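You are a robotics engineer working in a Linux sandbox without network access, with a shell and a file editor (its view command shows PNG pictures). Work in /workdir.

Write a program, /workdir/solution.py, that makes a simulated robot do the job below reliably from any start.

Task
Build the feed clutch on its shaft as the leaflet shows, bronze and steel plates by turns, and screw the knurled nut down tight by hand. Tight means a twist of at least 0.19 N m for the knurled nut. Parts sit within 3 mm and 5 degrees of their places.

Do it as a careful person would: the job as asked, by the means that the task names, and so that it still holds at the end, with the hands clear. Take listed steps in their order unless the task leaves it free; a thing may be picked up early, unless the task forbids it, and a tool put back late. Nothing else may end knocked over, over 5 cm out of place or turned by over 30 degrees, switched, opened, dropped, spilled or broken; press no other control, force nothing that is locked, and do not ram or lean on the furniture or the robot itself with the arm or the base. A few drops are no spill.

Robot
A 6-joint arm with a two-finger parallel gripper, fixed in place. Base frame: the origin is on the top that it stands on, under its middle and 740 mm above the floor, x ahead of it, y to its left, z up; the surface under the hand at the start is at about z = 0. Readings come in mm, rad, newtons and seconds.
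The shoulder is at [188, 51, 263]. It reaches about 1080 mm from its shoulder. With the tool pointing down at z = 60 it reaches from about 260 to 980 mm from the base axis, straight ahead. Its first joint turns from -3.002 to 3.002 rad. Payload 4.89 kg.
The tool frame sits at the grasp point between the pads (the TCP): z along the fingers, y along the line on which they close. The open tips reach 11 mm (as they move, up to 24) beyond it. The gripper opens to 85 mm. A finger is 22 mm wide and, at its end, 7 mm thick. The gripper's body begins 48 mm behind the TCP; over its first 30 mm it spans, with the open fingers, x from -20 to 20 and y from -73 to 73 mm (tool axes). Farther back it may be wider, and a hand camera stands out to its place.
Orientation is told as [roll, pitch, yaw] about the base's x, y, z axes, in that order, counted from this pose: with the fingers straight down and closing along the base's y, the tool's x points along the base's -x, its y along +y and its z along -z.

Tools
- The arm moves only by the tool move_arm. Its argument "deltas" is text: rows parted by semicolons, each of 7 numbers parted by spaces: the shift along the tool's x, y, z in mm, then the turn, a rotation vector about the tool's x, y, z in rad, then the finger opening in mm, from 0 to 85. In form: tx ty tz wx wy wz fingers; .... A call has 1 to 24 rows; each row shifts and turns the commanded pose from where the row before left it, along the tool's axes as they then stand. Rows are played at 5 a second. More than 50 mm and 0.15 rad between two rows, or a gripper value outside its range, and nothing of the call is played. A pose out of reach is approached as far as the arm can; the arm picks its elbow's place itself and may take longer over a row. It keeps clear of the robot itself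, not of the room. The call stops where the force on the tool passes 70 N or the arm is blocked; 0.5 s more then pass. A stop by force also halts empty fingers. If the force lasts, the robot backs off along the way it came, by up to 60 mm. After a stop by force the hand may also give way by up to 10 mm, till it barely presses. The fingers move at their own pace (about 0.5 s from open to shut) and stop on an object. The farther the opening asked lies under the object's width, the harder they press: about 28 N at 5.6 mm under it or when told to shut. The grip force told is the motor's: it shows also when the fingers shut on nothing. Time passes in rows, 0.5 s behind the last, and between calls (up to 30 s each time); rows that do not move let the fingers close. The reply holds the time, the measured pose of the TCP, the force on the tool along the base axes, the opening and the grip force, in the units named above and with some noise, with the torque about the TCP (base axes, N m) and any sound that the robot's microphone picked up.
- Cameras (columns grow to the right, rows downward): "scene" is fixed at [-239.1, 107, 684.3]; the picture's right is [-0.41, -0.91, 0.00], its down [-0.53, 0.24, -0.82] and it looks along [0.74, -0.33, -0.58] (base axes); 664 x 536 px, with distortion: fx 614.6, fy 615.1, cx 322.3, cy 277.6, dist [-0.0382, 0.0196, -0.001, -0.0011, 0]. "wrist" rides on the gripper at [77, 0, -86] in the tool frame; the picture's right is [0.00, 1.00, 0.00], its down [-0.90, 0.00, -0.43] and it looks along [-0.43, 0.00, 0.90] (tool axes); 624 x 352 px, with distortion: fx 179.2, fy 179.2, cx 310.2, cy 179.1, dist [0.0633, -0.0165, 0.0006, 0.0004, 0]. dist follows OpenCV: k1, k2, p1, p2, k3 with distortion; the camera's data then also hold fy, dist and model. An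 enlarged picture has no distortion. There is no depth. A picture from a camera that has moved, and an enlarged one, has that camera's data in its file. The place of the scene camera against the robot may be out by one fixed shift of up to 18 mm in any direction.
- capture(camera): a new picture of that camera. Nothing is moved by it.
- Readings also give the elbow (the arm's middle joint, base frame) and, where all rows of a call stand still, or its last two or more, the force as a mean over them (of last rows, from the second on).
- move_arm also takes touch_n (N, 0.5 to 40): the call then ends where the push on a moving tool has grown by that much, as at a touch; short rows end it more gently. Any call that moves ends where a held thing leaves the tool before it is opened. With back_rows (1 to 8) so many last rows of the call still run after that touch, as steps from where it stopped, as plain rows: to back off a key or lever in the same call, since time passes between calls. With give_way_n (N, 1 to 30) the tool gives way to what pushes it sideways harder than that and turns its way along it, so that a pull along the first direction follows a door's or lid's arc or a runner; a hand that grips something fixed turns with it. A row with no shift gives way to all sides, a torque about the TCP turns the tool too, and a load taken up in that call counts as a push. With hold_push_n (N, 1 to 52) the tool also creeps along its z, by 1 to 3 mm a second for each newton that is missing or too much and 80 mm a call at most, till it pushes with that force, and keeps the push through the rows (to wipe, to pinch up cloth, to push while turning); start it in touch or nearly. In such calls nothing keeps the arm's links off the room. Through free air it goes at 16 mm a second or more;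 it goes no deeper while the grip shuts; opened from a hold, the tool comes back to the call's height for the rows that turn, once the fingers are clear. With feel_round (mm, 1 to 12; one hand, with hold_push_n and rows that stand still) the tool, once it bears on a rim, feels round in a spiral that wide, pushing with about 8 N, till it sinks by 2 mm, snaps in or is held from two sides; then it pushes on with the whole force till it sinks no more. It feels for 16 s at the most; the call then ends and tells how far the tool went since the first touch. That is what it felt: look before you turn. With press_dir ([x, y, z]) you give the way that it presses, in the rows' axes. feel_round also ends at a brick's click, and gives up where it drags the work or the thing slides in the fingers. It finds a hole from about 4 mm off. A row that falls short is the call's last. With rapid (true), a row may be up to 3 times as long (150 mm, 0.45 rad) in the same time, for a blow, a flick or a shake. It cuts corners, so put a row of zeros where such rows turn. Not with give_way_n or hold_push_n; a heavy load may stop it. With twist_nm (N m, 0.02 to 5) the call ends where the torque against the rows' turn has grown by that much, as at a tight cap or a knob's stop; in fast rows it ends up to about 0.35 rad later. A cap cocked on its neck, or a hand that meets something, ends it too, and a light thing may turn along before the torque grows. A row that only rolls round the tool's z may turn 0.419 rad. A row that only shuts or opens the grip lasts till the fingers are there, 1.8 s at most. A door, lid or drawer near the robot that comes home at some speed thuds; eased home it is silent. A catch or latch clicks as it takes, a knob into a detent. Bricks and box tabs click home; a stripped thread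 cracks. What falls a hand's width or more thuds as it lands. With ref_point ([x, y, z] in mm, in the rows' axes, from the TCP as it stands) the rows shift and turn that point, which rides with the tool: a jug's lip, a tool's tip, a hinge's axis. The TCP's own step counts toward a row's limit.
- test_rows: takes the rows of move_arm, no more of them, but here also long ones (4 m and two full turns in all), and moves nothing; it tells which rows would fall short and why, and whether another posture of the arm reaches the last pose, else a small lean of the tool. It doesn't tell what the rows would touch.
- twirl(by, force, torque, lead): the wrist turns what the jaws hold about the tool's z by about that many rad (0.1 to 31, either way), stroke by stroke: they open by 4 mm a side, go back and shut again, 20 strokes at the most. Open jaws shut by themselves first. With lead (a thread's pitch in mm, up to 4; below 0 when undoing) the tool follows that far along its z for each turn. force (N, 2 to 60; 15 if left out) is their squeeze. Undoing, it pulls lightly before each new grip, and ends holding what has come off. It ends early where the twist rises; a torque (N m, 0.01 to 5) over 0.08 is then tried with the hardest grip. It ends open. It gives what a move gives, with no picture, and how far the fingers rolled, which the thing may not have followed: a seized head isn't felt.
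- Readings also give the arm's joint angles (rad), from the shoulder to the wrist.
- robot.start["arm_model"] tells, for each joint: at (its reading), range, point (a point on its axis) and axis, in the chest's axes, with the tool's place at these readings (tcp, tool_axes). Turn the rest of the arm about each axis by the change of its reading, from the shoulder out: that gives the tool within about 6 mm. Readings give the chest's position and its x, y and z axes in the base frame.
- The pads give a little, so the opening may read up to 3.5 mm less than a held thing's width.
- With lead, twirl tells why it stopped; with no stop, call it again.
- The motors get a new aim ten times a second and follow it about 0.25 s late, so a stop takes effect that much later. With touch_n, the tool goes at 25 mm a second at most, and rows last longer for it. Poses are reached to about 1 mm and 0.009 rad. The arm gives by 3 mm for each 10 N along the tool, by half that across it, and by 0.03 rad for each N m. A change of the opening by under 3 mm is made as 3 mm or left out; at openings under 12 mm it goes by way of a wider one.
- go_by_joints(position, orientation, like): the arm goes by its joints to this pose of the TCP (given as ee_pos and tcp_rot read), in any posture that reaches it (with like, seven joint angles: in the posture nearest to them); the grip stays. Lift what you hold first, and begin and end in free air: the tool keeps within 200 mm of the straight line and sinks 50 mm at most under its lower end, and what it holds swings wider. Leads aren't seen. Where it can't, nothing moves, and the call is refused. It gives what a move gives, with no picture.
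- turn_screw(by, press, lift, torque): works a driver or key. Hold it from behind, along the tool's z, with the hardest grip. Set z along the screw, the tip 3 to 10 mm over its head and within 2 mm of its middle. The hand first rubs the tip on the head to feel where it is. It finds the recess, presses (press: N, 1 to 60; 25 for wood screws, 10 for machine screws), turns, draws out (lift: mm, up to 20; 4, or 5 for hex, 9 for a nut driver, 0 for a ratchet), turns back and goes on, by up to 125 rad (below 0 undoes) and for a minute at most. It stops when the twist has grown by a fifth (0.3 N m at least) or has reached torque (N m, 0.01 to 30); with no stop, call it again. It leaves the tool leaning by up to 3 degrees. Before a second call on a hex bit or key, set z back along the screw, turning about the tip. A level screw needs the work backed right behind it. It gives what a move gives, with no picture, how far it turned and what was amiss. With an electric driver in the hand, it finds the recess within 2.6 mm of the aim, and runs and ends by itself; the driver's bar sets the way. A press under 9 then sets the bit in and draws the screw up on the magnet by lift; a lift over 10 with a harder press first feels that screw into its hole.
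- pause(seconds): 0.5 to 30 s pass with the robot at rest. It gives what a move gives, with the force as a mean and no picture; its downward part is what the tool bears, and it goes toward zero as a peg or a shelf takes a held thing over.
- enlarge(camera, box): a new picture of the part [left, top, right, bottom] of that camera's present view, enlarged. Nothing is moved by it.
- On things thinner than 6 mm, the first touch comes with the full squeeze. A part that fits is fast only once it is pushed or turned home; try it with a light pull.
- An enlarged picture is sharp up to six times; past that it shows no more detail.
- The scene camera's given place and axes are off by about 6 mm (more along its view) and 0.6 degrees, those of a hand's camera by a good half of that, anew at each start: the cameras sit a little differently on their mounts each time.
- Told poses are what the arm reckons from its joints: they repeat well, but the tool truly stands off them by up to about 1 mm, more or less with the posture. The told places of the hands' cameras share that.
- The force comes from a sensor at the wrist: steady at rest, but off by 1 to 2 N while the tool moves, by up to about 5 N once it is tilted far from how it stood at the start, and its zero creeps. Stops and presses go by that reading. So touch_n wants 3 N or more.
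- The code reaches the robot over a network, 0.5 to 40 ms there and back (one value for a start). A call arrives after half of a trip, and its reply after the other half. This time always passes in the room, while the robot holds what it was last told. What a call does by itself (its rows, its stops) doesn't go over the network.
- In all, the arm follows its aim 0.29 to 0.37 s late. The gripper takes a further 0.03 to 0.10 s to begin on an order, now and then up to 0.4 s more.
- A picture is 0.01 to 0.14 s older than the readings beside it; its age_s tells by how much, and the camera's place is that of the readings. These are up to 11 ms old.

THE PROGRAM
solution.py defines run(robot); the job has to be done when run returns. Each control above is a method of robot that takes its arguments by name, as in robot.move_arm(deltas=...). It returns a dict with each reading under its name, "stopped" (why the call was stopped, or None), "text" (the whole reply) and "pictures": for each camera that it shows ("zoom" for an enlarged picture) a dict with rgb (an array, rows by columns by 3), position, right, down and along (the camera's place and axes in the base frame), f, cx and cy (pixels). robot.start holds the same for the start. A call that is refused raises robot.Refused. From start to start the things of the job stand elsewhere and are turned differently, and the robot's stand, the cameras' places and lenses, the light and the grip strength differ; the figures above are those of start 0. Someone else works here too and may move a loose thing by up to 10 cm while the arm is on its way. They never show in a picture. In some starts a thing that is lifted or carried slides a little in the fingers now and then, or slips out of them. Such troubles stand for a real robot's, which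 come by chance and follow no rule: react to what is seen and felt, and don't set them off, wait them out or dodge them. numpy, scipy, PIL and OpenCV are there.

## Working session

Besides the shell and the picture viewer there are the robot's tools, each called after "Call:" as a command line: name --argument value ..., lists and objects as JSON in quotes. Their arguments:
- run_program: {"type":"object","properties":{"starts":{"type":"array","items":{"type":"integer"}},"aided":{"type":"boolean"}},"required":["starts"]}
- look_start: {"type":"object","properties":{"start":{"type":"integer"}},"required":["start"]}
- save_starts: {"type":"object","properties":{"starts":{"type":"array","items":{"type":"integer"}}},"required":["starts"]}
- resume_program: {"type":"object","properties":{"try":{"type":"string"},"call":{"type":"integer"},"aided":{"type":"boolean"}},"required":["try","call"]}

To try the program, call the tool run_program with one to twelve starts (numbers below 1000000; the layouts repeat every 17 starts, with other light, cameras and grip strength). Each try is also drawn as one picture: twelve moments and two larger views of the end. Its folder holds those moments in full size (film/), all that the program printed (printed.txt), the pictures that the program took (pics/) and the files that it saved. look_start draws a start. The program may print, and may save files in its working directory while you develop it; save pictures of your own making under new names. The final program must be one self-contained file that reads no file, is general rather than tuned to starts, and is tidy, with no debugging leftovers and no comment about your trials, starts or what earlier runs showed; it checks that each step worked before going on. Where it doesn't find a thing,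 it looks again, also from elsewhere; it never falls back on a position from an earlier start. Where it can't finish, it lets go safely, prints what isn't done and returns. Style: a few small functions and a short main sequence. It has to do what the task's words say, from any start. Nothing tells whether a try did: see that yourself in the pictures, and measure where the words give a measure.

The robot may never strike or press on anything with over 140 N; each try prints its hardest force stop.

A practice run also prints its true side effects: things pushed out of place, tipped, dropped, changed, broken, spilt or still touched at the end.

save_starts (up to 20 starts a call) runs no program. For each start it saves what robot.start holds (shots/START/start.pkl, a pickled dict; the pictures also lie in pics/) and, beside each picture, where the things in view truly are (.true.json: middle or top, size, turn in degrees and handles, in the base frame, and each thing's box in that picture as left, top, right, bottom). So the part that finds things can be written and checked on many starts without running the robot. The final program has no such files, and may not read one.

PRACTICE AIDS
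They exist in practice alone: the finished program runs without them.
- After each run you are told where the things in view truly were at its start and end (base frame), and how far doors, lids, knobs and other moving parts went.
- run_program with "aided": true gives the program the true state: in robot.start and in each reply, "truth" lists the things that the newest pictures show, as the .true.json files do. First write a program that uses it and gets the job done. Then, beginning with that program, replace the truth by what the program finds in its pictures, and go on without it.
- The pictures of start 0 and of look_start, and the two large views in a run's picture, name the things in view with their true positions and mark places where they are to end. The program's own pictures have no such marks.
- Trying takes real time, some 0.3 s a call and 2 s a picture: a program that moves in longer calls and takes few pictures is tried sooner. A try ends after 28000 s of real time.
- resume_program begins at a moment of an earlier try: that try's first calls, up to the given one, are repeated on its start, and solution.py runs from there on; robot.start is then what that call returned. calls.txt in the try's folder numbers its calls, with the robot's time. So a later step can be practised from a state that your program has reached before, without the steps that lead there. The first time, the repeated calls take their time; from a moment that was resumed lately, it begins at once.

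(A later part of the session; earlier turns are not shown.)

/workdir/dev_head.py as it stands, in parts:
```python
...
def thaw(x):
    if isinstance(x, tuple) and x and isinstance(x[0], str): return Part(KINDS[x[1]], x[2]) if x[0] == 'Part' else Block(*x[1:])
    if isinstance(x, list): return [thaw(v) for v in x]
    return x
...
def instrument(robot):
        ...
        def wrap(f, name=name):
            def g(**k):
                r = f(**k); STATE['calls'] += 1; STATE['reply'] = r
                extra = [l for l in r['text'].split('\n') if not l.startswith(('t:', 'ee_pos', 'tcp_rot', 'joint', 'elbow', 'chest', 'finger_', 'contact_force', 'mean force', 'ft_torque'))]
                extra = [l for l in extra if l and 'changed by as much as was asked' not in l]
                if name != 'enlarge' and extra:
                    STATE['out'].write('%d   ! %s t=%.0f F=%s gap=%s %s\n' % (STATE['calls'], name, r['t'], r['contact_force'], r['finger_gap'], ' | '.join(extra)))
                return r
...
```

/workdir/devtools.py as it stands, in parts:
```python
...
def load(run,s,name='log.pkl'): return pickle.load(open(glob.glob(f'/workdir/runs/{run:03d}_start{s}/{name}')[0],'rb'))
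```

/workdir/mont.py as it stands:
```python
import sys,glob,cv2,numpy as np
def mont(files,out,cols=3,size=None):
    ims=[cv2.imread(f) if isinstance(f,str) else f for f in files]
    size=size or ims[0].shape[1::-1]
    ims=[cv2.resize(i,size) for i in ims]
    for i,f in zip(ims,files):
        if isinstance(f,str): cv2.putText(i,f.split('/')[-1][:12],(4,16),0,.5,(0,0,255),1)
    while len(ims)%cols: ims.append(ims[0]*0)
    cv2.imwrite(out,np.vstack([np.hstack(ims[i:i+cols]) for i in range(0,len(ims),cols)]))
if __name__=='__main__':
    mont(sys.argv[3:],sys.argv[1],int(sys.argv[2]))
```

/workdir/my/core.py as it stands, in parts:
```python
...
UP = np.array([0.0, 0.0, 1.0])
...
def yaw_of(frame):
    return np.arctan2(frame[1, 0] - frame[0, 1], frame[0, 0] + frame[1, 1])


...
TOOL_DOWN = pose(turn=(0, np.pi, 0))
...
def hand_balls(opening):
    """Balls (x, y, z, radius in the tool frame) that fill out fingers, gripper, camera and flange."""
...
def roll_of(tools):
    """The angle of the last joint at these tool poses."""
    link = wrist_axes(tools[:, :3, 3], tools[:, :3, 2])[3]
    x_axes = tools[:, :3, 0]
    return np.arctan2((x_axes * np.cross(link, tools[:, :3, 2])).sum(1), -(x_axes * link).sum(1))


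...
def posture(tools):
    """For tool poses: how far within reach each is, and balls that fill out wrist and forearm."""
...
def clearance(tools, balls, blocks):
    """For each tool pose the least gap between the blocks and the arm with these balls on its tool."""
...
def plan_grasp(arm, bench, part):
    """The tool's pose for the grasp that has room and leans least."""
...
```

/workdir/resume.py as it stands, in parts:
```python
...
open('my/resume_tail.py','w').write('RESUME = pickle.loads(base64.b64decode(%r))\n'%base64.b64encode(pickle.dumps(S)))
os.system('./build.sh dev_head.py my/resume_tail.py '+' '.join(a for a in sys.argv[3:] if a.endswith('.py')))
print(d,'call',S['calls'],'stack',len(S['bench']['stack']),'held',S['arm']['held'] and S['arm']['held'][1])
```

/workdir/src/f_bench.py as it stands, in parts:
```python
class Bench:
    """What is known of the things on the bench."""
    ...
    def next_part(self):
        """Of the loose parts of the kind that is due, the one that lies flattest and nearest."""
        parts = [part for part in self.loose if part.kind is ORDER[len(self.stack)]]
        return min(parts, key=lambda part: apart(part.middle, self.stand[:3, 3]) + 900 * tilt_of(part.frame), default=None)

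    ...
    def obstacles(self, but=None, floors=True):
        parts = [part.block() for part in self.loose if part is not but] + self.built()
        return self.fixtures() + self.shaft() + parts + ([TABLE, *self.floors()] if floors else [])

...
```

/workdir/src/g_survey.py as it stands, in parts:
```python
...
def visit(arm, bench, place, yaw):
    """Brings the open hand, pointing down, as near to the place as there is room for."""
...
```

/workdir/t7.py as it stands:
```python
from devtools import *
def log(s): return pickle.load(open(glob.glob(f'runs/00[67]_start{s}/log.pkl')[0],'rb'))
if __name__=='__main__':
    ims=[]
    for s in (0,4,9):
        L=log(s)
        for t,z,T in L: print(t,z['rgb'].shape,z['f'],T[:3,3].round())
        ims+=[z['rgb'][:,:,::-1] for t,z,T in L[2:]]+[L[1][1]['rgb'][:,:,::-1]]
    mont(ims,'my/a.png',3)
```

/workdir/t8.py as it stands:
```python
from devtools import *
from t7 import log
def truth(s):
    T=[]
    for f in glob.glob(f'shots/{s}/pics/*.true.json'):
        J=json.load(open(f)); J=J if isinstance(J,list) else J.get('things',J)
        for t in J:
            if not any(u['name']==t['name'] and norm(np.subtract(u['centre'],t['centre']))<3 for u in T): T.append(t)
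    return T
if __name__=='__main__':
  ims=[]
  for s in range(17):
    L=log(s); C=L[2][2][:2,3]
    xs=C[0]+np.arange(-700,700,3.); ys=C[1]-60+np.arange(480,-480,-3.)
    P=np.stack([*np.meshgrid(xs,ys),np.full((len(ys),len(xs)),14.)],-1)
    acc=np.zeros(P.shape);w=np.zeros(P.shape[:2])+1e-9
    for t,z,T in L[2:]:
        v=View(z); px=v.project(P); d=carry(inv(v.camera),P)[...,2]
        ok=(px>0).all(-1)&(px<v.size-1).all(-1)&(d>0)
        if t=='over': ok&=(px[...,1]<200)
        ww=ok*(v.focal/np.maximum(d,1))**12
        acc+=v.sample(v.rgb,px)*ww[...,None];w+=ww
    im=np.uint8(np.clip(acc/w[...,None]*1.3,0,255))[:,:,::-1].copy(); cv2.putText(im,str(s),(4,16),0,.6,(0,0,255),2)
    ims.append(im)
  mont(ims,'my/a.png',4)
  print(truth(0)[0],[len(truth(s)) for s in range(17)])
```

```bash
cd /workdir && cat src/h_*.py src/i_*.py src/j_*.py
```

```text
# ------------------------------------------------------ taking and putting down

SPARE_OPENING = 12.0
HOVER = 45.0


def backed(tools, distance):
    return tools @ pose((0, 0, -distance))


def grasp_pose(kind, way, lean, grip):
    """The tool's pose in the part's frame. A positive lean brings the camera over the part."""
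    height, beyond = grip
    turned = pose(height * UP, (0, 0, way * DEG)) @ pose(turn=(0, lean * DEG, 0))
    return backed(turned @ TOOL_DOWN, tip_reach(kind.width) - beyond)


def roll_cost(arm, tools):
    rolls = roll_of(tools)
    return np.abs(rolls - roll_of(arm.aim[None])) + np.abs(rolls) + 9 * (np.abs(rolls) > 2.6)


def plan_grasp(arm, bench, part):
    """The tool's pose for the grasp that has room and leans least."""
    kind, best = part.kind, (-np.inf, None)
    things, floors = bench.obstacles(but=part, floors=False), bench.under_fingers(kind)
    wide, shut = hand_balls(kind.width + SPARE_OPENING), hand_balls(kind.width)
    for lean in sorted(range(-32, 181, 8), key=abs):
        awkward = 0.08 * abs(lean) + 3 * (abs(lean) > kind.lean)
        if 6 - awkward < best[0]:
            break
        ranks = np.repeat(range(len(kind.grips)), len(kind.ways))
        tools = part.frame @ np.stack([grasp_pose(kind, way, lean, grip) for grip in kind.grips for way in kind.ways])
        room = np.min([clearance(backed(tools, back), wide, things) for back in (0, 20, HOVER)], 0)
        above = np.minimum(clearance(tools, wide, floors), clearance(tools, shut, floors))
        merit = np.minimum(room, 6) - awkward - ranks - 0.2 * roll_cost(arm, tools)
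        merit[(room < 0) | (above < 0.3)] = -np.inf
        best = max(best, (merit.max(), tools[merit.argmax()]), key=lambda choice: choice[0])
    if best[1] is None:
        raise Setback(f"there is no room to take hold of the {kind.name}")
    return best[1]


def look_at(arm, bench, part):
    shape = part.kind.shape
    return arm.close_up(part.middle, shape.radius + shape.height / 3 + 16, bench.hiding(part.middle, but=part))


def approach(arm, bench, part):
    """Brings the hand over a loose part and measures its pose from two places on the way."""
    kind = part.kind
    visit(arm, bench, part.middle + 150 * UP, yaw_of(plan_grasp(arm, bench, part) @ TOOL_DOWN))
    far = look_at(arm, bench, part)
    score, seen = bench.locate(kind, part.middle, far)
    trace('far', far, score=score, part=seen)
    if score < 0.3:
        raise Setback(f"the {kind.name} is no longer where it was seen")
    part.frame = seen.frame
    arm.travel(backed(plan_grasp(arm, bench, part), HOVER), bench.obstacles())
    near = look_at(arm, bench, part)
    deeper = [pose(shift * unit(part.middle - far.camera[:3, 3])) @ part.frame for shift in (0, -12, 12)]
    slack = (9, 9, 9, *[1e-4 if tilt_of(part.frame) < DEG else 0.2] * 2, 0.2)
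    score, frame = max((refine(kind.shape, guess, [near, far], slack, (3, 2, 1.2, 0.7, 0.5)) for guess in deeper),
                       key=lambda fit: fit[0])
    trace('near', near, score=score, part=Part(kind, frame))
    if score < 0.3 or not bench.looks_right(kind, frame, near):
        raise Setback(f"the {kind.name} has moved")
    part.frame = bench.rested(kind, frame, near.camera[:3, 3])


def take(arm, bench, part):
    """Closes the fingers on a part whose pose is known."""
    kind, goal = part.kind, plan_grasp(arm, bench, part)
    arm.opening = kind.width + SPARE_OPENING
    arm.travel(backed(goal, HOVER - 15), bench.obstacles(but=part))
    if not arm.line(goal, touch_n=6) and norm((arm.tool - goal)[:3, 3]) > 2.5:
        arm.line(backed(goal, HOVER))
        raise Setback(f"the fingers met something on the way to the {kind.name}")
    if kind.shape.height < 6 and clearance(goal[None], hand_balls(kind.width), [TABLE, *bench.floors()])[0] < 1.5:
        arm.line(raised(goal, -7), step=1, touch_n=4)
        arm.line(raised(arm.tool, tip_reach(kind.width) - tip_reach(arm.opening)))
    arm.grip(0)
    trace('gripped', None, gap=arm.gap, off=(arm.tool - goal)[:3, 3], lean=np.arccos(-(inv(goal) @ part.frame)[2, 2]) / DEG)
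    if not -6 < arm.gap - kind.width < 3:
        arm.grip(kind.width + SPARE_OPENING)
        arm.line(backed(goal, HOVER))
        raise Setback(f"the fingers did not close on the {kind.name}")
    arm.held = Part(kind, inv(arm.tool) @ part.frame)


def pick_up(arm, bench, part):
    approach(arm, bench, part)
    take(arm, bench, part)
    bench.loose.remove(part)
    if not arm.line(raised(arm.aim, 25), touch_n=15):
        raise Setback(f"the {part.kind.name} did not come up")


def is_awkward(held):
    """Whether the part sits too much aslant in the fingers to go on the shaft."""
    return np.arccos(-held.frame[2, 2].clip(-1, 1)) > (held.kind.lean + 7) * DEG


def free_places(bench, radius):
    """Clear places on the boards, those at an easy distance from the robot first."""
    grid = [(x, y, BOARD.height) for x, y in product(range(-105, 106, 15), range(-90, 91, 15))]
    places = np.vstack([carry(board, grid) for board in bench.boards])
    room = np.min([block.distance(places + 10 * UP) for block in bench.obstacles(floors=False)], 0) - radius
    merit = np.minimum(room, 50) - 0.1 * np.abs(apart(places, AXIS) - 580)
    return [places[i] for i in np.argsort(-merit) if room[i] > 12]


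def plan_put_down(arm, bench):
    """The tool's pose that stands the held part on a clear place, upright if the hand has room for that."""
    held = arm.held
    things, floors = bench.obstacles(floors=False), [TABLE, *bench.floors()]
    level = inv(held.frame)
    towards_plumb = unit(np.cross(level[:3, 2], -UP))
    for tilt, place in product(range(0, 91, 15), free_places(bench, held.kind.shape.radius)[:60:3]):
        frame = pose(turn=tilt * DEG * towards_plumb) @ pose(-UP * held.kind.shape.height / 2)
        frame = raised(frame, -carry(frame, held.kind.shape.rims)[:, 2].min())
        tools = np.stack([pose(place, yaw * DEG * UP) @ frame @ level for yaw in range(0, 360, 15)])
        wide = hand_balls(arm.gap + SPARE_OPENING)
        room = np.min([clearance(t, wide, things) for t in (tools, backed(tools, HOVER), raised(tools, 20))], 0)
        merit = np.minimum(room, 15) - roll_cost(arm, tools)
        merit[(room < 4) | (clearance(tools, hand_balls(arm.gap), floors) < -3)] = -np.inf
        if merit.max() > -np.inf:
            return tools[merit.argmax()]
    raise Setback(f"there is no room to put the {held.kind.name} down")


def put_down(arm, bench):
    """Stands the held part on a board, so that it can be taken afresh."""
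    goal = plan_put_down(arm, bench)
    arm.travel(raised(goal, 20), bench.obstacles())
    arm.line(raised(goal, -15), step=2, touch_n=4)
    part = arm.carried()
    trace('put', None, part=part, stop=arm.stopped[:40])
    arm.let_go(SPARE_OPENING)
    bench.loose.append(Part(part.kind, at_height(upright(part.frame), BOARD.height)))
    arm.line(backed(arm.aim, HOVER))


# --------------------------------------------------------- building the clutch

THREAD_PITCH = 1.75
NUT_TORQUE = 0.35


def measure_held(arm, bench):
    """Measures how the part sits in the fingers."""
    kind, expected = arm.held.kind, arm.carried()
    view = arm.close_up(expected.middle, kind.shape.radius + kind.shape.height / 4 + 6)
    grip = carry(arm.tool, (0, 0, tip_reach(arm.gap) - 4))
    swung = [pose(grip, arm.tool[:3, 1] * tilt * DEG) @ pose(-grip) @ expected.frame for tilt in (0, -10, 10, -20, 20)]
    score, frame = fit_part(kind, swung, [view], 10, (4, 4, 4, 0.2, 0.2, 0.2), keep=5)
    trace('held', view, score=score, part=Part(kind, frame), expected=expected.frame)
    if score < 0.25 or not bench.looks_right(kind, frame, view):
        raise Setback(f"the {kind.name} is not to be made out in the fingers")
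    arm.held.frame = inv(arm.tool) @ frame


def placings(bench, kind):
    """The poses in which a part fits on its seat: lugs in the drum's slots, teeth between the hub's splines."""
    seat = bench.seat()
    for part in bench.stack:
        if (kind, part.kind) in ((BRONZE_PLATE, CLUTCH_DRUM), (STEEL_PLATE, SPLINED_HUB)):
            seat = seat @ spin(yaw_of(inv(seat) @ part.frame))
    count = kind.folds or 24
    return np.stack([seat @ spin(2 * np.pi * i / count) for i in range(count)])


def carry_to_shaft(arm, bench):
    """Holds the part over the shaft, turned so that the hand has room all the way down."""
    options = placings(bench, arm.held.kind)
    heights = (SHAFT_TOP + 12, max(options[0, 2, 3], 70))
    high, low = (at_height(options, z) @ inv(arm.held.frame) for z in heights)
    blocks = [TABLE, *bench.fixtures(), *(part.block() for part in bench.loose)]
    room = np.minimum(clearance(high, hand_balls(85), blocks), clearance(low, hand_balls(85), blocks))
    merit = np.minimum(room, 20) - roll_cost(arm, high)
    if room[merit.argmax()] < 2:
        raise Setback(f"the hand has no room at the shaft as it holds the {arm.held.kind.name}")
    arm.travel(high[merit.argmax()], bench.obstacles())


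def aim_at_shaft(arm, bench):
    """Lines the held part up just over the shaft's tip. Returns its pose on its seat."""
    now = arm.carried()
    placing = min(placings(bench, now.kind), key=lambda option: abs(yaw_of(inv(option) @ now.frame)))
    if not now.kind.folds:
        placing = placing @ spin(yaw_of(inv(placing) @ now.frame))
    arm.settle(at_height(placing, SHAFT_TOP + 3) @ inv(arm.held.frame))
    return placing


def release_height(bench, held, placing):
    """How low the hand can bring the part's foot."""
    heights = np.arange(THREAD_TOP if held.kind is KNURLED_NUT else placing[2, 3] + 0.5, SHAFT_TOP, 0.5)
    tools = at_height(np.tile(placing, (len(heights), 1, 1)), heights) @ inv(held.frame)
    blocks = bench.fixtures() + bench.shaft() + bench.under_fingers(held.kind)
    blocked = clearance(tools, hand_balls(held.kind.width + 1), blocks) < 0.3
    return heights[blocked].max(initial=heights[0] - 0.5) + 0.5


def work_down(arm, bench, depth, turns=(3, -6, 10, -14, 7)):
    """Lowers the tool by so much along the shaft. Where it catches, it pushes lightly and tries these turns."""
    goal = arm.tool[2, 3] - depth
    for _ in range(5):
        arm.line(at_height(arm.aim, goal), step=3, touch_n=8)
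        caught = arm.tool[2, 3]
        trace('lowered', None, short=caught - goal, at=(arm.carried().frame - bench.stand)[:3, 3] if arm.held else None)
        if caught < goal + 1.2:
            return
        for turn in (0, *turns):
            arm.press(6, bench.stand[:3, 3], turn * DEG)
            trace('pressed', None, turn=turn, short=arm.tool[2, 3] - goal)
            if arm.tool[2, 3] < max(caught - 3, goal + 1.2) or arm.stopped:
                break
        else:
            return


def thread(arm, bench):
    """Slides the held part down the shaft as far as the hand gets; tells whether it went over the tip.

    The pressure plate hides its splines, so it is turned on and on till they drop in.
    """
    kind, foot = arm.held.kind, release_height(bench, arm.held, aim_at_shaft(arm, bench))
    work_down(arm, bench, arm.carried().frame[2, 3] - foot, *[[5] * 13] * (kind is PRESSURE_PLATE))
    return arm.carried().frame[2, 3] < (THREAD_TOP + 2 if kind is KNURLED_NUT else THREAD_TOP - 4)


def draw_off(arm):
    """Lifts the held part to just above the shaft."""
    arm.line(raised(arm.aim, SHAFT_TOP + 12 - arm.carried().frame[2, 3]), step=5, touch_n=15)


def mount(arm, bench):
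    """Threads the held part on the shaft and lets it go as near its seat as the hand gets."""
    kind = arm.held.kind
    carry_to_shaft(arm, bench)
    for _ in range(3):
        measure_held(arm, bench)
        if is_awkward(arm.held):
            return
        if thread(arm, bench):
            break
        draw_off(arm)
    else:
        raise Setback(f"the {kind.name} does not go over the shaft's tip")
    if kind is KNURLED_NUT:
        start_nut(arm, bench)
    arm.let_go(8)
    bench.unchecked = True
    arm.line(at_height(arm.aim, max(arm.aim[2, 3] + 30, SHAFT_TOP + 20)))


def start_nut(arm, bench):
    trace('nut', None, state=True)


def look_at_shaft(arm, bench):
    """A close view of the shaft, from where the hand is if that is right over it."""
    place = bench.stand[:3, 3]
    if apart(arm.tool[:3, 3], place) > 25 or tilt_of(arm.tool @ TOOL_DOWN) > 10 * DEG or arm.tool[2, 3] > 200:
        visit(arm, bench, place + 175 * UP, yaw_of(arm.tool @ TOOL_DOWN))
    if arm.gap < 80:
        arm.grip(85)
    return arm.close_up(place + 90 * UP, 62, bench.hiding(place))


def find_on_shaft(bench, kind, view):
    """The part as it shows on the shaft, on its seat or caught above it, or None."""
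    seat = placings(bench, kind)[0]
    score, frame = refine(kind.shape, seat, [view], (0.4, 0.4, 3, 0.02, 0.02, 0.1))
    if score < 0.5:
        turns = np.arange(0, 2 * np.pi / kind.folds, 15 * DEG) if kind.folds else [0]
        tilts = [0 * UP] + [17 * DEG * heading(way * DEG) for way in range(0, 360, 45) if kind.shape.height < 15]
        guesses = [pose((*seat[:2, 3], z), tilt) @ spin(yaw_of(seat) + turn)
                   for z in np.arange(seat[2, 3], SHAFT_TOP + 2, 3) for tilt in tilts for turn in turns]
        guesses.sort(key=lambda guess: -view.slide(kind.shape, guess, 0)[0])
        fits = [refine(kind.shape, guess, [view], (1, 1, 4, 0.1, 0.1, 0.2), (3, 2, 1.2, 0.7, 0.5)) for guess in guesses[:8]]
        other, caught = max(fits, key=lambda fit: fit[0])
        if other > score + 0.08:
            score, frame = other, caught
    trace('seated', view, score=score, part=Part(kind, frame), off=(frame - seat)[:3, 3])
    if score > 0.3 and frame[2, 3] > seat[2, 3] - 3.5 and bench.looks_right(kind, frame, view):
        return Part(kind, frame)
    return None


def tamp(arm, bench, part):
    """Presses a plate that has caught on the hub flat, with a fingertip on its high side."""
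    yaw = np.arctan2(part.frame[1, 2], part.frame[0, 2]) + np.pi / 2
    tools = np.stack([looking_down(bench.stand[:3, 3] + (SHAFT_TOP + 30) * UP, yaw + turn) for turn in (0, np.pi)])
    room = clearance(at_height(tools, 100), hand_balls(32), bench.fixtures())
    above = tools[np.argmax(np.minimum(room, 20) - roll_cost(arm, tools))]
    arm.travel(above, bench.obstacles())
    arm.opening = 32.0
    arm.settle(above)
    work_down(arm, bench, arm.tool[2, 3] - tip_reach(arm.gap) - (bench.stack[1].frame[2, 3] + DRUM.height - 2))
    arm.line(at_height(arm.aim, above[2, 3]))


def follow_drum(bench, view):
    """The drum turns freely on the shaft, so its turn is measured anew."""
    drum = bench.stack[1]
    view.blockers = view.blockers[:1] + bench.hiding(drum.middle, but=drum)
    score, frame = fit_part(CLUTCH_DRUM, [drum.frame], [view], 0, (0.3, 0.3, 1, 0.001, 0.001, 0.1))
    trace('drum', None, score=score, yaw=yaw_of(frame) / DEG)
    if score > 0.25:
        drum.frame = drum.frame @ spin(yaw_of(inv(drum.frame) @ frame))


def check_shaft(arm, bench):
    """Counts the part that is due as fitted if it lies on its seat, and frees it if it has caught."""
    kind, seat, view = ORDER[len(bench.stack)], bench.seat(), look_at_shaft(arm, bench)
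    part = find_on_shaft(bench, kind, view)
    highest = THREAD_TOP + 2 if kind is KNURLED_NUT else seat[2, 3] + 3.5
    if part and part.frame[2, 3] < highest and tilt_of(part.frame) < 5 * DEG:
        part.frame = seat @ spin(yaw_of(inv(seat) @ part.frame))
        bench.stack.append(part)
    elif part and kind in (BRONZE_PLATE, STEEL_PLATE) and (tilt_of(part.frame) > 5 * DEG or part.frame[2, 3] < 87):
        return tamp(arm, bench, part)
    elif part:
        take(arm, bench, part)
        draw_off(arm)
    bench.unchecked = False
    if BRONZE_PLATE in ORDER[len(bench.stack):][:1]:
        follow_drum(bench, view)


def tighten(arm, bench):
    raise SystemExit


# -------------------------------------------------------------------- the job

PATIENCE = 36


def advance(arm, bench):
    """Takes the step of the job that is due."""
    if not bench.leaflet:
        study_stand(arm, bench)
    elif len(bench.stack) == len(ORDER):
        tighten(arm, bench)
    elif arm.held and is_awkward(arm.held):
        put_down(arm, bench)
    elif arm.held:
        mount(arm, bench)
    elif bench.unchecked:
        check_shaft(arm, bench)
    elif bench.next_part() is None:
        survey(arm, bench)
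    else:
        pick_up(arm, bench, bench.next_part())


def withdraw(arm, bench):
    """Puts down what is in the fingers and takes the open hand up and clear."""
    if arm.held:
        put_down(arm, bench)
    visit(arm, bench, arm.tool[:3, 3] * (1, 1, 0) + 300 * UP, yaw_of(arm.tool @ TOOL_DOWN))


def recover(arm, bench):
    """Gets clear after a setback, and forgets what may no longer be true."""
    try:
        withdraw(arm, bench)
    except Setback as setback:
        print(f"Setback while getting clear: {setback}.")
    bench.disturbed = bench.unchecked = bool(bench.leaflet)
    bench.loose = [part for part in bench.loose if [part.kind] != ORDER[len(bench.stack):][:1]]


def run(robot):
    arm, bench, steps = Arm(robot), Bench(), Counter()
    arm, bench = trace_begin(robot, arm, bench)
    while not bench.tight and steps[len(bench.stack)] < PATIENCE:
        steps[len(bench.stack)] += 1
        trace_step(arm, bench)
        try:
            advance(arm, bench)
        except Setback as setback:
            print(f"Setback: {setback}.")
            trace('setback', None, why=setback)
            steps[len(bench.stack)] += 4
            recover(arm, bench)
    recover(arm, bench)
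    undone = [f"fit the {kind.name}" for kind in ORDER[len(bench.stack):]] + ["tighten the knurled nut"]
    print("The clutch is built and its nut is tight." if bench.tight else f"Not done: {', '.join(undone)}.")
```

```bash
cd /workdir && python3 - <<'E'
s=open('dev_head.py').read()
s=s.replace("extra = [l for l in extra if l and 'changed by as much as was asked' not in l]","extra = [l for l in extra if l and 'changed by as much as was asked' not in l and 'hardest press of' not in l and 'stops so far' not in l]")
open('dev_head.py','w').write(s)
E
grep -v "hardest press\|stops so far" runs/022_start7/trace.txt | sed 's/  */ /g; s/\[ /[/g' | cut -c1-200 | sed -n '/^32[0-9]/,$p' | head -50; cat show.py; ls runs/022_start7 runs | head -40
```

```text
320 held score=0.88 part=bronze plate [569.5 -324.1 147. ] yaw 88.5 tilt 0.3 expected=[569.4 -324.3 146.8]
323 lowered short=-0.11 at=[-0.51 0.63 77.59]
327 seated score=0.76 part=bronze plate [569.1 -325.2 78.1] yaw -0.8 tilt 1.0 off=[-0.44 -0.04 0.87]
329 far score=0.69 part=pressure plate [285.4 -443.8 14. ] yaw -3.0 tilt 0.0
331 near score=0.41 part=pressure plate [285.4 -443.9 13.8] yaw -5.9 tilt 0.0
334 gripped gap=0.00 off=[-0.02 0.4 -0.45] lean=0.00
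336 setback why=the fingers did not close on the pressure plate
339 seated score=0.25 part=pressure plate [569.2 -325. 77.1] yaw 0.7 tilt 18.8 off=[-0.35 0.22 -3.58]
349 survey missing=[]
351 far score=0.78 part=pressure plate [317.3 -371.7 27.1] yaw -99.9 tilt 179.6
353 near score=0.65 part=pressure plate [318.5 -372.1 23.3] yaw -55.1 tilt 177.9
356 gripped gap=50.00 off=[0.07 0.36 0.27] lean=160.00
359 put part=pressure plate [275.6 -443.8 44.2] yaw 75.2 tilt 89.8 stop=stopped in row 10: the force on the tool
363 far score=0.00 part=pressure plate [271.9 -463.1 40.6] yaw -89.8 tilt 112.5
363 setback why=the pressure plate is no longer where it was seen
366 seated score=0.26 part=pressure plate [569.7 -325.1 77. ] yaw 1.7 tilt 19.3 off=[0.22 0.12 -3.67]
407 survey missing=['pressure plate']
407 setback why=the pressure plate is nowhere to be seen
410 seated score=0.21 part=pressure plate [569.3 -325.3 87.2] yaw 0.1 tilt 15.6 off=[-0.2 -0.15 6.45]
450 survey missing=['pressure plate']
450 setback why=the pressure plate is nowhere to be seen
453 seated score=0.14 part=pressure plate [569.5 -325.2 82. ] yaw -0.3 tilt 0.1 off=[0.02 0. 1.28]
495 survey missing=['pressure plate']
495 setback why=the pressure plate is nowhere to be seen
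498 seated score=0.13 part=pressure plate [569.5 -325.2 81.5] yaw -0.5 tilt 0.2 off=[-0.02 0.01 0.78]
539 survey missing=['pressure plate']
539 setback why=the pressure plate is nowhere to be seen
cpu 63
from devtools import *
KINDS={k.name:k for k in ORDER}
def entries(run,s): return load(run,s)
def view_of(d): return unslim(d,gap=d.get('gap',85))
def show(run,s,tags,lo=0,hi=10**6,cols=3,size=None,gain=1.4,raw=False):
    ims=[]
    for tag,d,x,call in load(run,s):
        if tag in tags and lo<=call<=hi and d is not None:
            v=view_of(d)
            if 'fits' in x: x=dict(zip(('score','part'),max(x['fits'],key=lambda f:f[0])))
            if 'part' in x and x['part'] and not raw: ims.append(overlay(v,KINDS[x['part'][0]].shape,x['part'][1],gain,'%d %s %.2f'%(call,tag,x.get('score',0))))
            else: ims.append(overlay(v,RING,pose((0,0,9999)),gain,'%d %s'%(call,tag)))
    mont(ims[:24],'my/a.png',min(cols,len(ims)),size)
if __name__=='__main__':
    a=sys.argv; o=dict(x.split('=') for x in a[4:])
    c=int(o.get('cols',3))
    show(int(a[1]),int(a[2]),a[3].split(','),int(o.get('lo',0)),int(o.get('hi',1e6)),c,(468,262) if c>3 else None,float(o.get('gain',1.4)),'raw' in o)
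runs:
002_start12
003_start12
004_start12
005_start12
006_start0
006_start1
006_start2
006_start3
006_start4
006_start5
006_start6
006_start7
006_start8
007_start10
007_start11
007_start12
007_start13
007_start14
007_start15
007_start16
007_start9
008_start0
008_start15
009_start0
009_start15
010_start15
011_start15
012_start10
012_start15
012_start2
012_start4
012_start6
012_start8
013_start7
014_start7
015_start7
016_start7
017_start7
018_start7
```

View /workdir/start0/pics/000_scene.png

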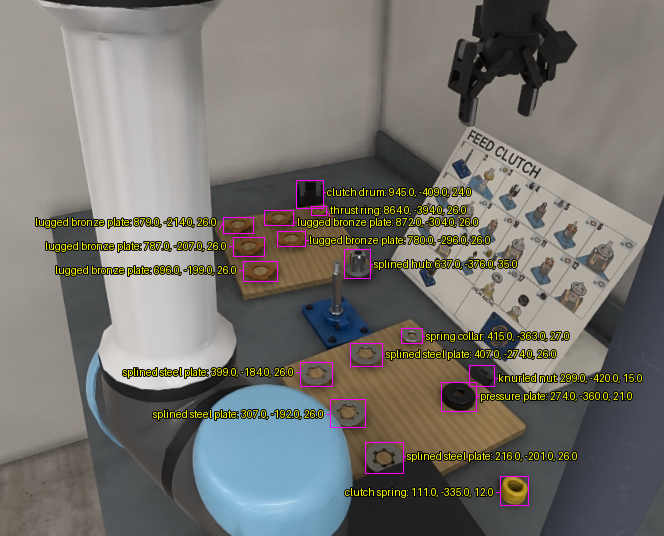

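```bash
cd /workdir && python3 show.py 22 7 far,near,fit lo=328 hi=365 cols=3 && python3 -c "
import t8
for k in t8.truth(7): print(k)
" 2>&1 | cut -c1-220 | head -30; cat runs/022_start7/printed.txt | head; ls runs/022_start7
```

```text
{'name': 'thrust ring', 'centre': [964.0, -347.0, 26.0], 'size': [34.0, 34.0, 4.0], 'yaw': -165.0, 'tilt': 0, 'foot_top_z': [24.0, 28.0], 'box': [147, 239, 160, 249]}
{'name': 'clutch drum', 'centre': [602.0, -199.0, 24.0], 'size': [62.0, 62.0, 47.0], 'yaw': -38.0, 'tilt': 0, 'foot_top_z': [0.0, 47.0], 'box': [138, 101, 185, 135]}
{'name': 'splined hub', 'centre': [767.0, -401.0, 35.0], 'size': [50.0, 50.0, 42.0], 'yaw': -131.0, 'tilt': 0, 'foot_top_z': [14.0, 56.0], 'box': [83, 175, 118, 197]}
{'name': 'lugged bronze plate', 'centre': [918.0, -173.0, 26.0], 'size': [61.0, 61.0, 4.0], 'yaw': 179.0, 'tilt': 0, 'foot_top_z': [24.0, 28.0], 'box': [199, 223, 212, 234]}
{'name': 'splined steel plate', 'centre': [391.0, -266.0, 26.0], 'size': [50.0, 50.0, 3.0], 'yaw': -165.0, 'tilt': 0, 'foot_top_z': [24.0, 27.0], 'box': [56, -30, 92, 3]}
{'name': 'lugged bronze plate', 'centre': [829.0, -196.0, 26.0], 'size': [61.0, 61.0, 4.0], 'yaw': -173.0, 'tilt': 0, 'foot_top_z': [24.0, 28.0], 'box': [181, 196, 207, 216]}
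{'name': 'splined steel plate', 'centre': [299.0, -263.0, 26.0], 'size': [50.0, 50.0, 3.0], 'yaw': -131.0, 'tilt': 0, 'foot_top_z': [24.0, 27.0]}
{'name': 'lugged bronze plate', 'centre': [740.0, -220.0, 26.0], 'size': [61.0, 61.0, 4.0], 'yaw': -165.0, 'tilt': 0, 'foot_top_z': [24.0, 28.0], 'box': [161, 165, 188, 188]}
{'name': 'splined steel plate', 'centre': [207.0, -259.0, 26.0], 'size': [50.0, 50.0, 3.0], 'yaw': -97.0, 'tilt': 0, 'foot_top_z': [24.0, 27.0]}
{'name': 'lugged bronze plate', 'centre': [941.0, -260.0, 26.0], 'size': [61.0, 61.0, 4.0], 'yaw': -157.0, 'tilt': 0, 'foot_top_z': [24.0, 28.0], 'box': [171, 229, 193, 246]}
{'name': 'splined steel plate', 'centre': [387.0, -356.0, 26.0], 'size': [50.0, 50.0, 3.0], 'yaw': -63.0, 'tilt': 0, 'foot_top_z': [24.0, 27.0], 'box': [10, -25, 44, 8]}
{'name': 'lugged bronze plate', 'centre': [852.0, -283.0, 26.0], 'size': [61.0, 61.0, 4.0], 'yaw': -149.0, 'tilt': 0, 'foot_top_z': [24.0, 28.0], 'box': [152, 204, 175, 223]}
{'name': 'pressure plate', 'centre': [286.0, -445.0, 21.0], 'size': [50.0, 50.0, 13.0], 'yaw': -12.0, 'tilt': 0, 'foot_top_z': [14.0, 27.0]}
{'name': 'clutch spring', 'centre': [426.0, -174.0, 12.0], 'size': [32.0, 32.0, 23.0], 'yaw': 58.0, 'tilt': 0, 'foot_top_z': [0.0, 23.0], 'box': [131, -1, 158, 25]}
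{'name': 'spring collar', 'centre': [384.0, -446.0, 27.0], 'size': [34.0, 34.0, 5.0], 'yaw': 178.0, 'tilt': 0, 'foot_top_z': [24.0, 29.0], 'box': [-11, -11, 6, 15]}
{'name': 'knurled nut', 'centre': [324.0, -526.0, 7.0], 'size': [36.0, 36.0, 14.0], 'yaw': 79.0, 'tilt': 0, 'foot_top_z': [0.0, 14.0]}
Setback: the fingers did not close on the pressure plate.
Setback: the pressure plate is no longer where it was seen.
Setback: the pressure plate is nowhere to be seen.
Setback: the pressure plate is nowhere to be seen.
Setback: the pressure plate is nowhere to be seen.
Setback: the pressure plate is nowhere to be seen.
Not done: fit the pressure plate, fit the clutch spring, fit the spring collar, fit the knurled nut, tighten the knurled nut.
calls.txt
film
film.png
log.pkl
pics
printed.txt
solution.py
trace.txt
```

View /workdir/my/a.png

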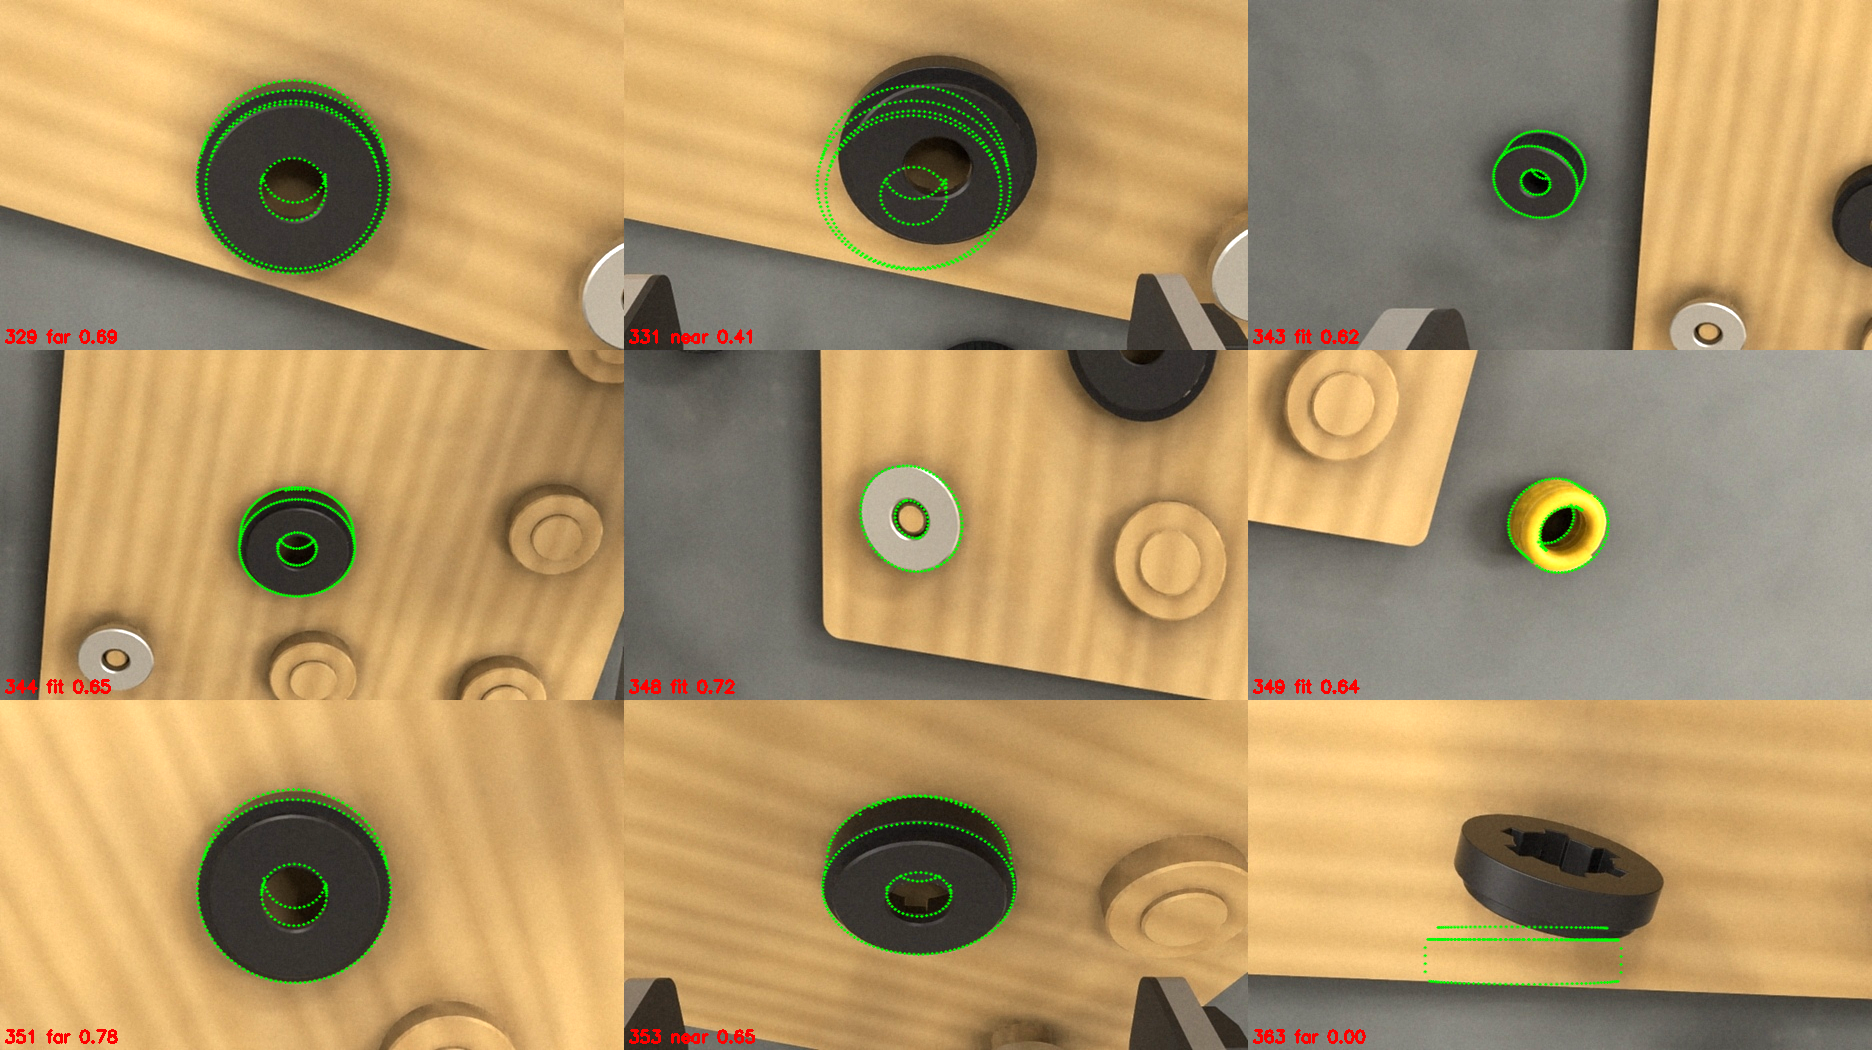

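```bash
cd /workdir && grep -n "^35[4-9]\|^36[0-3]" runs/022_start7/calls.txt | cut -c1-330; grep "^35[4-9]\|^36[0-3]" runs/022_start7/trace.txt | cut -c1-400; python3 -c "
import pickle
s=pickle.load(open('shots/7/start.pkl','rb'))
for j in s['arm_model']['joints'] if isinstance(s['arm_model'],dict) and 'joints' in s['arm_model'] else [s['arm_model']]: print(j)
"; cat devtools.py
```

```text
354:354 491.7 s move_arm
355:355 493.5 s move_arm
356:356 495.1 s move_arm
357:357 496.7 s move_arm
358:358 503.1 s move_arm
359:359 505.5 s move_arm
360:360 506.6 s move_arm
361:361 507.6 s move_arm
362:362 510.4 s move_arm
363:363 510.4 s enlarge
356 gripped gap=50.00 off=[0.07 0.36 0.27] lean=160.00
359 put part=pressure plate [ 275.6 -443.8   44.2] yaw 75.2 tilt 89.8 stop=stopped in row 10: the force on the tool
361   ! move_arm t=508 F=[1.4, -1.2, -1.9] gap=62.2 the wrist leant on something, up to 67 N | hardest press of base, trunk or arm so far: 56 N | stops so far: 1, the hardest at 70 N | stopped in row 2: the force on the tool passed its limit at 70 N (the readings are from after the stop); the commanded pose is now the measured one
362   ! move_arm t=510 F=[-0.1, 0.0, -1.1] gap=84.7 the wrist leant on something, up to 9 N | hardest press of base, trunk or arm so far: 56 N | stops so far: 1, the hardest at 70 N
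363 far score=0.00 part=pressure plate [ 271.9 -463.1   40.6] yaw -89.8 tilt 112.5
363 setback why=the pressure plate is no longer where it was seen
{'at': [-0.03718, 0.18797, 0.0, 1.59261, 1.77971, 1.5708, -0.03578], 'range': [[-2.96706, 2.96706], [-1.65806, 1.95477], [0.0, 0.0], [0.03491, 2.86234], [-1.15192, 4.76475], [-2.96706, 2.96706], [-3.05433, 3.05433]], 'point': [[60.0, 0.0, 0.0], [65.1, 137.9, 0.0], [65.1, 137.9, 0.0], [139.6, 4.0, 417.5], [522.8, -10.2, 335.9], [527.5, 116.7, 335.9], [627.4, 113.0, 235.8]], 'axis': [[0.0, 0.0, 1.0], [0.0372, 0.9993, 0.0], [0.0, 0.0, 0.0], [0.0372, 0.9993, 0.0], [-0.0372, -0.9993, 0.0], [-0.9993, 0.0372, 0.0008], [-0.0008, 0.0001, -1.0]], 'slides': [False, False, False, False, False, False, False], 'tcp': [627.2, 113.0, 93.8], 'tool_axes': [[-1.0, 0.0013, 0.0008], [0.0013, 1.0, 0.0001], [-0.0008, 0.0001, -1.0]]}
import sys,glob,pickle,json,time,importlib.util,numpy as np,cv2
np.set_printoptions(suppress=True,precision=2,linewidth=170)
src=''.join(open(f).read() for f in sorted(glob.glob('/workdir/src/[a-y]_*.py')))
open('/workdir/my/core.py','w').write(src); sys.path.insert(0,'/workdir/my')
from core import *
from mont import mont
def overlay(view,shape,frame,gain=1.0,text='',up=1):
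    im=np.clip(view.rgb[:,:,::-1]*gain,0,255).astype(np.uint8).copy()
    if up!=1: im=cv2.resize(im,None,fx=up,fy=up,interpolation=cv2.INTER_CUBIC)
    _,px,_=view.outline(shape,frame)
    for u in px:
        u=(u+.5)*up-.5
        cv2.circle(im,(int(u[0]*16),int(u[1]*16)),14,(0,255,0),-1,cv2.LINE_AA,4)
    cv2.putText(im,text,(4,im.shape[0]-8),0,.55,(0,0,255),2)
    return im
def desc(f): return '%s yaw %.1f tilt %.1f'%(f[:3,3].round(2),yaw_of(f)/DEG,tilt_of(f)/DEG)
def unslim(d,blockers=True,gap=85):
    T=d['told']
    v=View(dict(rgb=d["rgb"] if d["rgb"].ndim==3 else cv2.imdecode(d["rgb"],1),position=T[:3,3],right=T[:3,0],down=T[:3,1],along=T[:3,2],f=d['f'],cx=d['c'][0],cy=d['c'][1]),blockers=[in_fingers(d['tool'],gap)])
    v.camera=d['camera'].copy(); v.tool=d['tool']; return v
def load(run,s,name='log.pkl'): return pickle.load(open(glob.glob(f'/workdir/runs/{run:03d}_start{s}/{name}')[0],'rb'))
```

```bash
cd /workdir && cat > t23.py <<'E'
from devtools import *
import sys
exec(open('dev_head.py').read().split('STATE = {}')[0])
L=load(22,7)
S=[x for t,_,x,c in L if t=='state' and c<=361][-1]
print(S['calls'])
b=Bench()
for k,v in S['bench'].items(): setattr(b,k,thaw(v))
tool=S['arm']['aim']; print(tool, roll_of(tool[None]))
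sp,balls=posture(tool[None]); print(sp); print(balls[0])
class A(Arm):
    def __init__(s): pass
    def play(s,tools,**o):
        for t in tools[:4]:
            sp,bl=posture(t[None]); print(t[:3,3],t[:3,2],roll_of(t[None]),sp,'minz',bl[0,:,2].min(), [round(float(clearance(t[None],hand_balls(85),[k])[0])) for k in b.obstacles()])
            print(bl[0,:7,:3].tolist())
        return True
a=A()
for k,v in S['arm'].items():
    if k!='lens': setattr(a,k,thaw(v))
part=b.next_part()
visit(a,b,part.middle+150*UP,yaw_of(plan_grasp(a,b,part)@TOOL_DOWN))
for k in b.obstacles(): print(k.frame[:3,3],k.half)
E
python3 t23.py | cut -c1-400; ls runs/022_start7/film
```

```text
361
[[   0.09    0.97    0.24  268.6 ]
 [   0.33   -0.26    0.91 -468.4 ]
 [   0.94    0.     -0.34   58.8 ]
 [   0.      0.      0.      1.  ]] [0.1]
[117.61]
[[ 210.02 -670.96  187.64   46.  ]
 [ 209.6  -653.41  234.45   46.  ]
 [ 209.39 -644.63  257.86   46.  ]
 [ 159.61 -654.6   234.45   46.  ]
 [ 119.63 -655.55  234.45   46.  ]
 [  75.64 -656.6   234.45   46.  ]
 [  49.65 -657.22  234.45   46.  ]
 [  74.79 -620.92  265.1    46.  ]
 [  73.87 -582.27  298.3    46.  ]
 [  72.81 -537.68  336.61   46.  ]
 [  71.74 -493.08  374.92   46.  ]
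 [  70.68 -448.49  413.23   46.  ]
 [  69.62 -403.89  451.54   46.  ]
 [  68.56 -359.3   489.84   46.  ]]
[ 269.29 -466.17   68.95] [ 0.23  0.88 -0.42] [0.1] [118.76] minz 216.23726113733963 [238, 275, 143, 187, 166, 175, 64, 194, 115, 550, 536, 461, 639, 639, 627, 269, 279, 230, 263, 316, 341, 49, 58, 295, 34, 272, 256, 272, 256, 262, 256, 262, 256, 262, 256, 262, 256, 48, 425, 40, 225]
[[212.64580045079194, -656.3322509752301, 216.23726113733963], [212.0265187769786, -634.4705106601265, 261.2003660190474], [211.71687794007192, -623.5396405025747, 283.6819184599013], [162.04656745451783, -635.886302242405, 261.2003660190474], [122.0626063965492, -637.0189355082279, 261.2003660190474], [78.0802492327837, -638.2648321006329, 261.2003660190474], [52.09067454510409, -639.001043723417
[ 269.97 -463.93   79.11] [ 0.22  0.83 -0.51] [0.11] [107.19] minz 245.51690698517308 [236, 275, 143, 187, 167, 175, 68, 193, 116, 549, 535, 460, 638, 638, 627, 269, 277, 230, 263, 316, 340, 60, 63, 294, 41, 272, 254, 270, 255, 261, 254, 260, 254, 260, 254, 260, 253, 63, 425, 49, 226]
[[215.96768847676626, -638.4494310560972, 245.51690698517308], [215.06182486490835, -612.0275193847948, 287.9558277390118], [214.6088930589794, -598.8165635491436, 309.17528811593115], [165.09118476063298, -613.7407407858366, 287.9558277390118], [125.11467267721271, -615.1113179066699, 287.9558277390118], [81.1405093854504, -616.6189527395867, 287.9558277390118], [55.15577653122722, -617.509827868
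[ 270.64 -461.7    89.26] [ 0.2   0.77 -0.6 ] [0.12] [89.61] minz 274.7045633236702 [235, 275, 144, 188, 168, 176, 73, 193, 118, 548, 535, 459, 637, 637, 626, 269, 275, 231, 263, 316, 340, 70, 69, 293, 48, 271, 252, 268, 254, 260, 253, 259, 252, 259, 252, 258, 251, 72, 425, 58, 227]
[[220.08008011981045, -617.0037075253791, 274.7045633236702], [218.77257490624098, -585.9294173388764, 313.85400673633586], [218.11882229945624, -570.3922722456251, 333.4287284426687], [168.81677754813666, -588.0313950542712, 313.85400673633586], [128.85213966165318, -589.7129772265872, 313.85400673633586], [84.89103798652135, -591.5627176161346, 313.85400673633586], [58.91402336030711, -592.65574
[ 271.29 -459.46   99.42] [ 0.18  0.69 -0.7 ] [0.12] [72.19] minz 302.7722769253871 [233, 277, 145, 189, 170, 178, 80, 193, 121, 547, 534, 458, 636, 635, 625, 269, 272, 232, 263, 317, 340, 81, 76, 292, 57, 271, 250, 266, 253, 259, 252, 258, 251, 257, 250, 257, 250, 82, 425, 68, 228]
[[225.00957010438128, -592.0132394390357, 302.7722769253871], [223.15628122019572, -556.4231580313411, 337.84236996355025], [222.22963677810296, -538.6281173274938, 355.3774164826319], [173.22393407901782, -559.0232943687093, 337.84236996355025], [133.27805636607548, -561.1034034386039, 337.84236996355025], [89.33759088183893, -563.3915234154879, 337.84236996355025], [63.372770368426416, -564.7435
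[-50. -50.  85.] (200, 162, 16)
[ 60.   0. 165.] (0, 0, 165.0)
[ 689.46 -565.87  134.83] (211, 158, 4)
[ 689.46 -669.54  135.84] (211, 140, 4)
[ 206.67 -259.32   15.  ] (0, 0, 15.0)
[ 298.49 -262.78   15.  ] (0, 0, 15.0)
[ 383.9 -446.7   15. ] (0, 0, 15.0)
[ 390.23 -266.47   15.  ] (0, 0, 15.0)
[ 387.45 -356.5    15.  ] (0, 0, 15.0)
[ 829.3  -196.64   15.  ] (0, 0, 15.0)
[ 851.99 -283.67   15.  ] (0, 0, 15.0)
[ 740.13 -219.9    15.  ] (0, 0, 15.0)
[ 963.23 -347.73   15.  ] (0, 0, 15.0)
[ 917.87 -173.77   15.  ] (0, 0, 15.0)
[ 940.72 -260.73   15.  ] (0, 0, 15.0)
[ 569.51 -325.18   13.5 ] (0, 0, 13.5)
[ 569.51 -325.18   67.  ] (0, 0, 67.0)
[ 521.53 -355.22    9.5 ] (0, 0, 9.5)
[ 521.48 -295.22    9.5 ] (0, 0, 9.5)
[ 617.53 -355.14    9.5 ] (0, 0, 9.5)
[ 617.48 -295.14    9.5 ] (0, 0, 9.5)
[ 323.37 -526.06    7.  ] (0, 0, 7.0)
[ 383.57 -446.56   26.5 ] (0, 0, 2.5)
[ 425.8  -174.05   11.5 ] (0, 0, 11.5)
[ 275.56 -443.84   20.5 ] (0, 0, 6.5)
[ 569.51 -325.18   36.  ] (0, 0, 2.0)
[ 569.51 -325.18   61.5 ] (0, 0, 23.5)
[ 569.51 -325.18   69.  ] (0, 0, 21.0)
[ 569.51 -325.18   53.75] (0, 0, 1.75)
[ 569.51 -325.18   56.9 ] (0, 0, 1.4000000000000001)
[ 569.51 -325.18   60.05] (0, 0, 1.75)
[ 569.51 -325.18   63.2 ] (0, 0, 1.4000000000000001)
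[ 569.51 -325.18   66.35] (0, 0, 1.75)
[ 569.51 -325.18   69.5 ] (0, 0, 1.4000000000000001)
[ 569.51 -325.18   72.65] (0, 0, 1.75)
[ 569.51 -325.18   75.8 ] (0, 0, 1.4000000000000001)
[ 569.51 -325.18   78.95] (0, 0, 1.75)
[   0.    0. -500.] (3000, 3000, 500)
[ 850.17 -279.19    7.01] (134, 124, 7)
[ 295.71 -348.15    7.02] (134, 124, 7)
[ 569.51 -325.18    6.  ] (54, 36, 6)
00_290s.png
01_307s.png
02_342s.png
03_362s.png
04_404s.png
05_428s.png
06_476s.png
07_503s.png
08_560s.png
09_595s.png
10_660s.png
11_667s.png
```

View /workdir/runs/022_start7/film/07_503s.png

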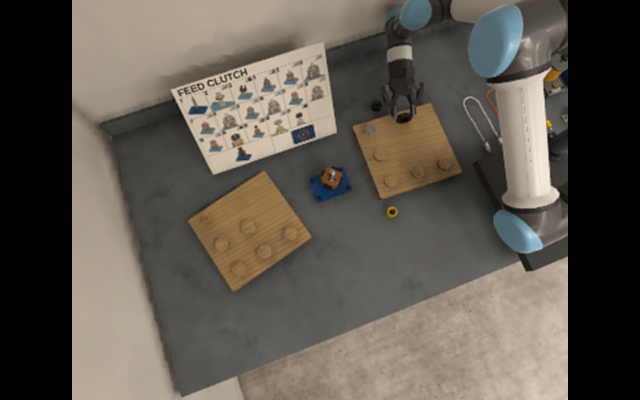

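```bash
cd /workdir && cat t19.py; ls runs | tail -22
```

```text
from show import *
run,s=int(sys.argv[1]),int(sys.argv[2])
L=load(run,s); V=[view_of(d) for t,d,x,c in L if t=='wide'][:8]
st=[x for t,d,x,c in L if t=='state' and x['bench']['stand'] is not None][0]['bench']['stand']; print(desc(st))
centre=st[:3,3]
plan=Plan(centre,640,4,14); w=plan.blend(V,woody); print([(round(float(a),2),desc(b)) for a,b in plan.oblongs(w,280,260,.1)[:3]])
plan=Plan(centre,640,4,0); p=plan.blend(V,lambda c: np.clip(c[...,0]/.5,0,1)); print([(round(float(a),2),desc(b)) for a,b in plan.oblongs(p,420,60,.2,open_back=True)[:3]])
print(np.array([bench_grey(shades(v.rgb[::4,::4])) for v in V]).T)
cv2.imwrite('my/a.png',np.uint8(255*np.hstack([w,p])))
008_start0
008_start15
009_start0
009_start15
010_start15
011_start15
012_start10
012_start15
012_start2
012_start4
012_start6
012_start8
013_start7
014_start7
015_start7
016_start7
017_start7
018_start7
019_start7
020_start7
021_start7
022_start7
```

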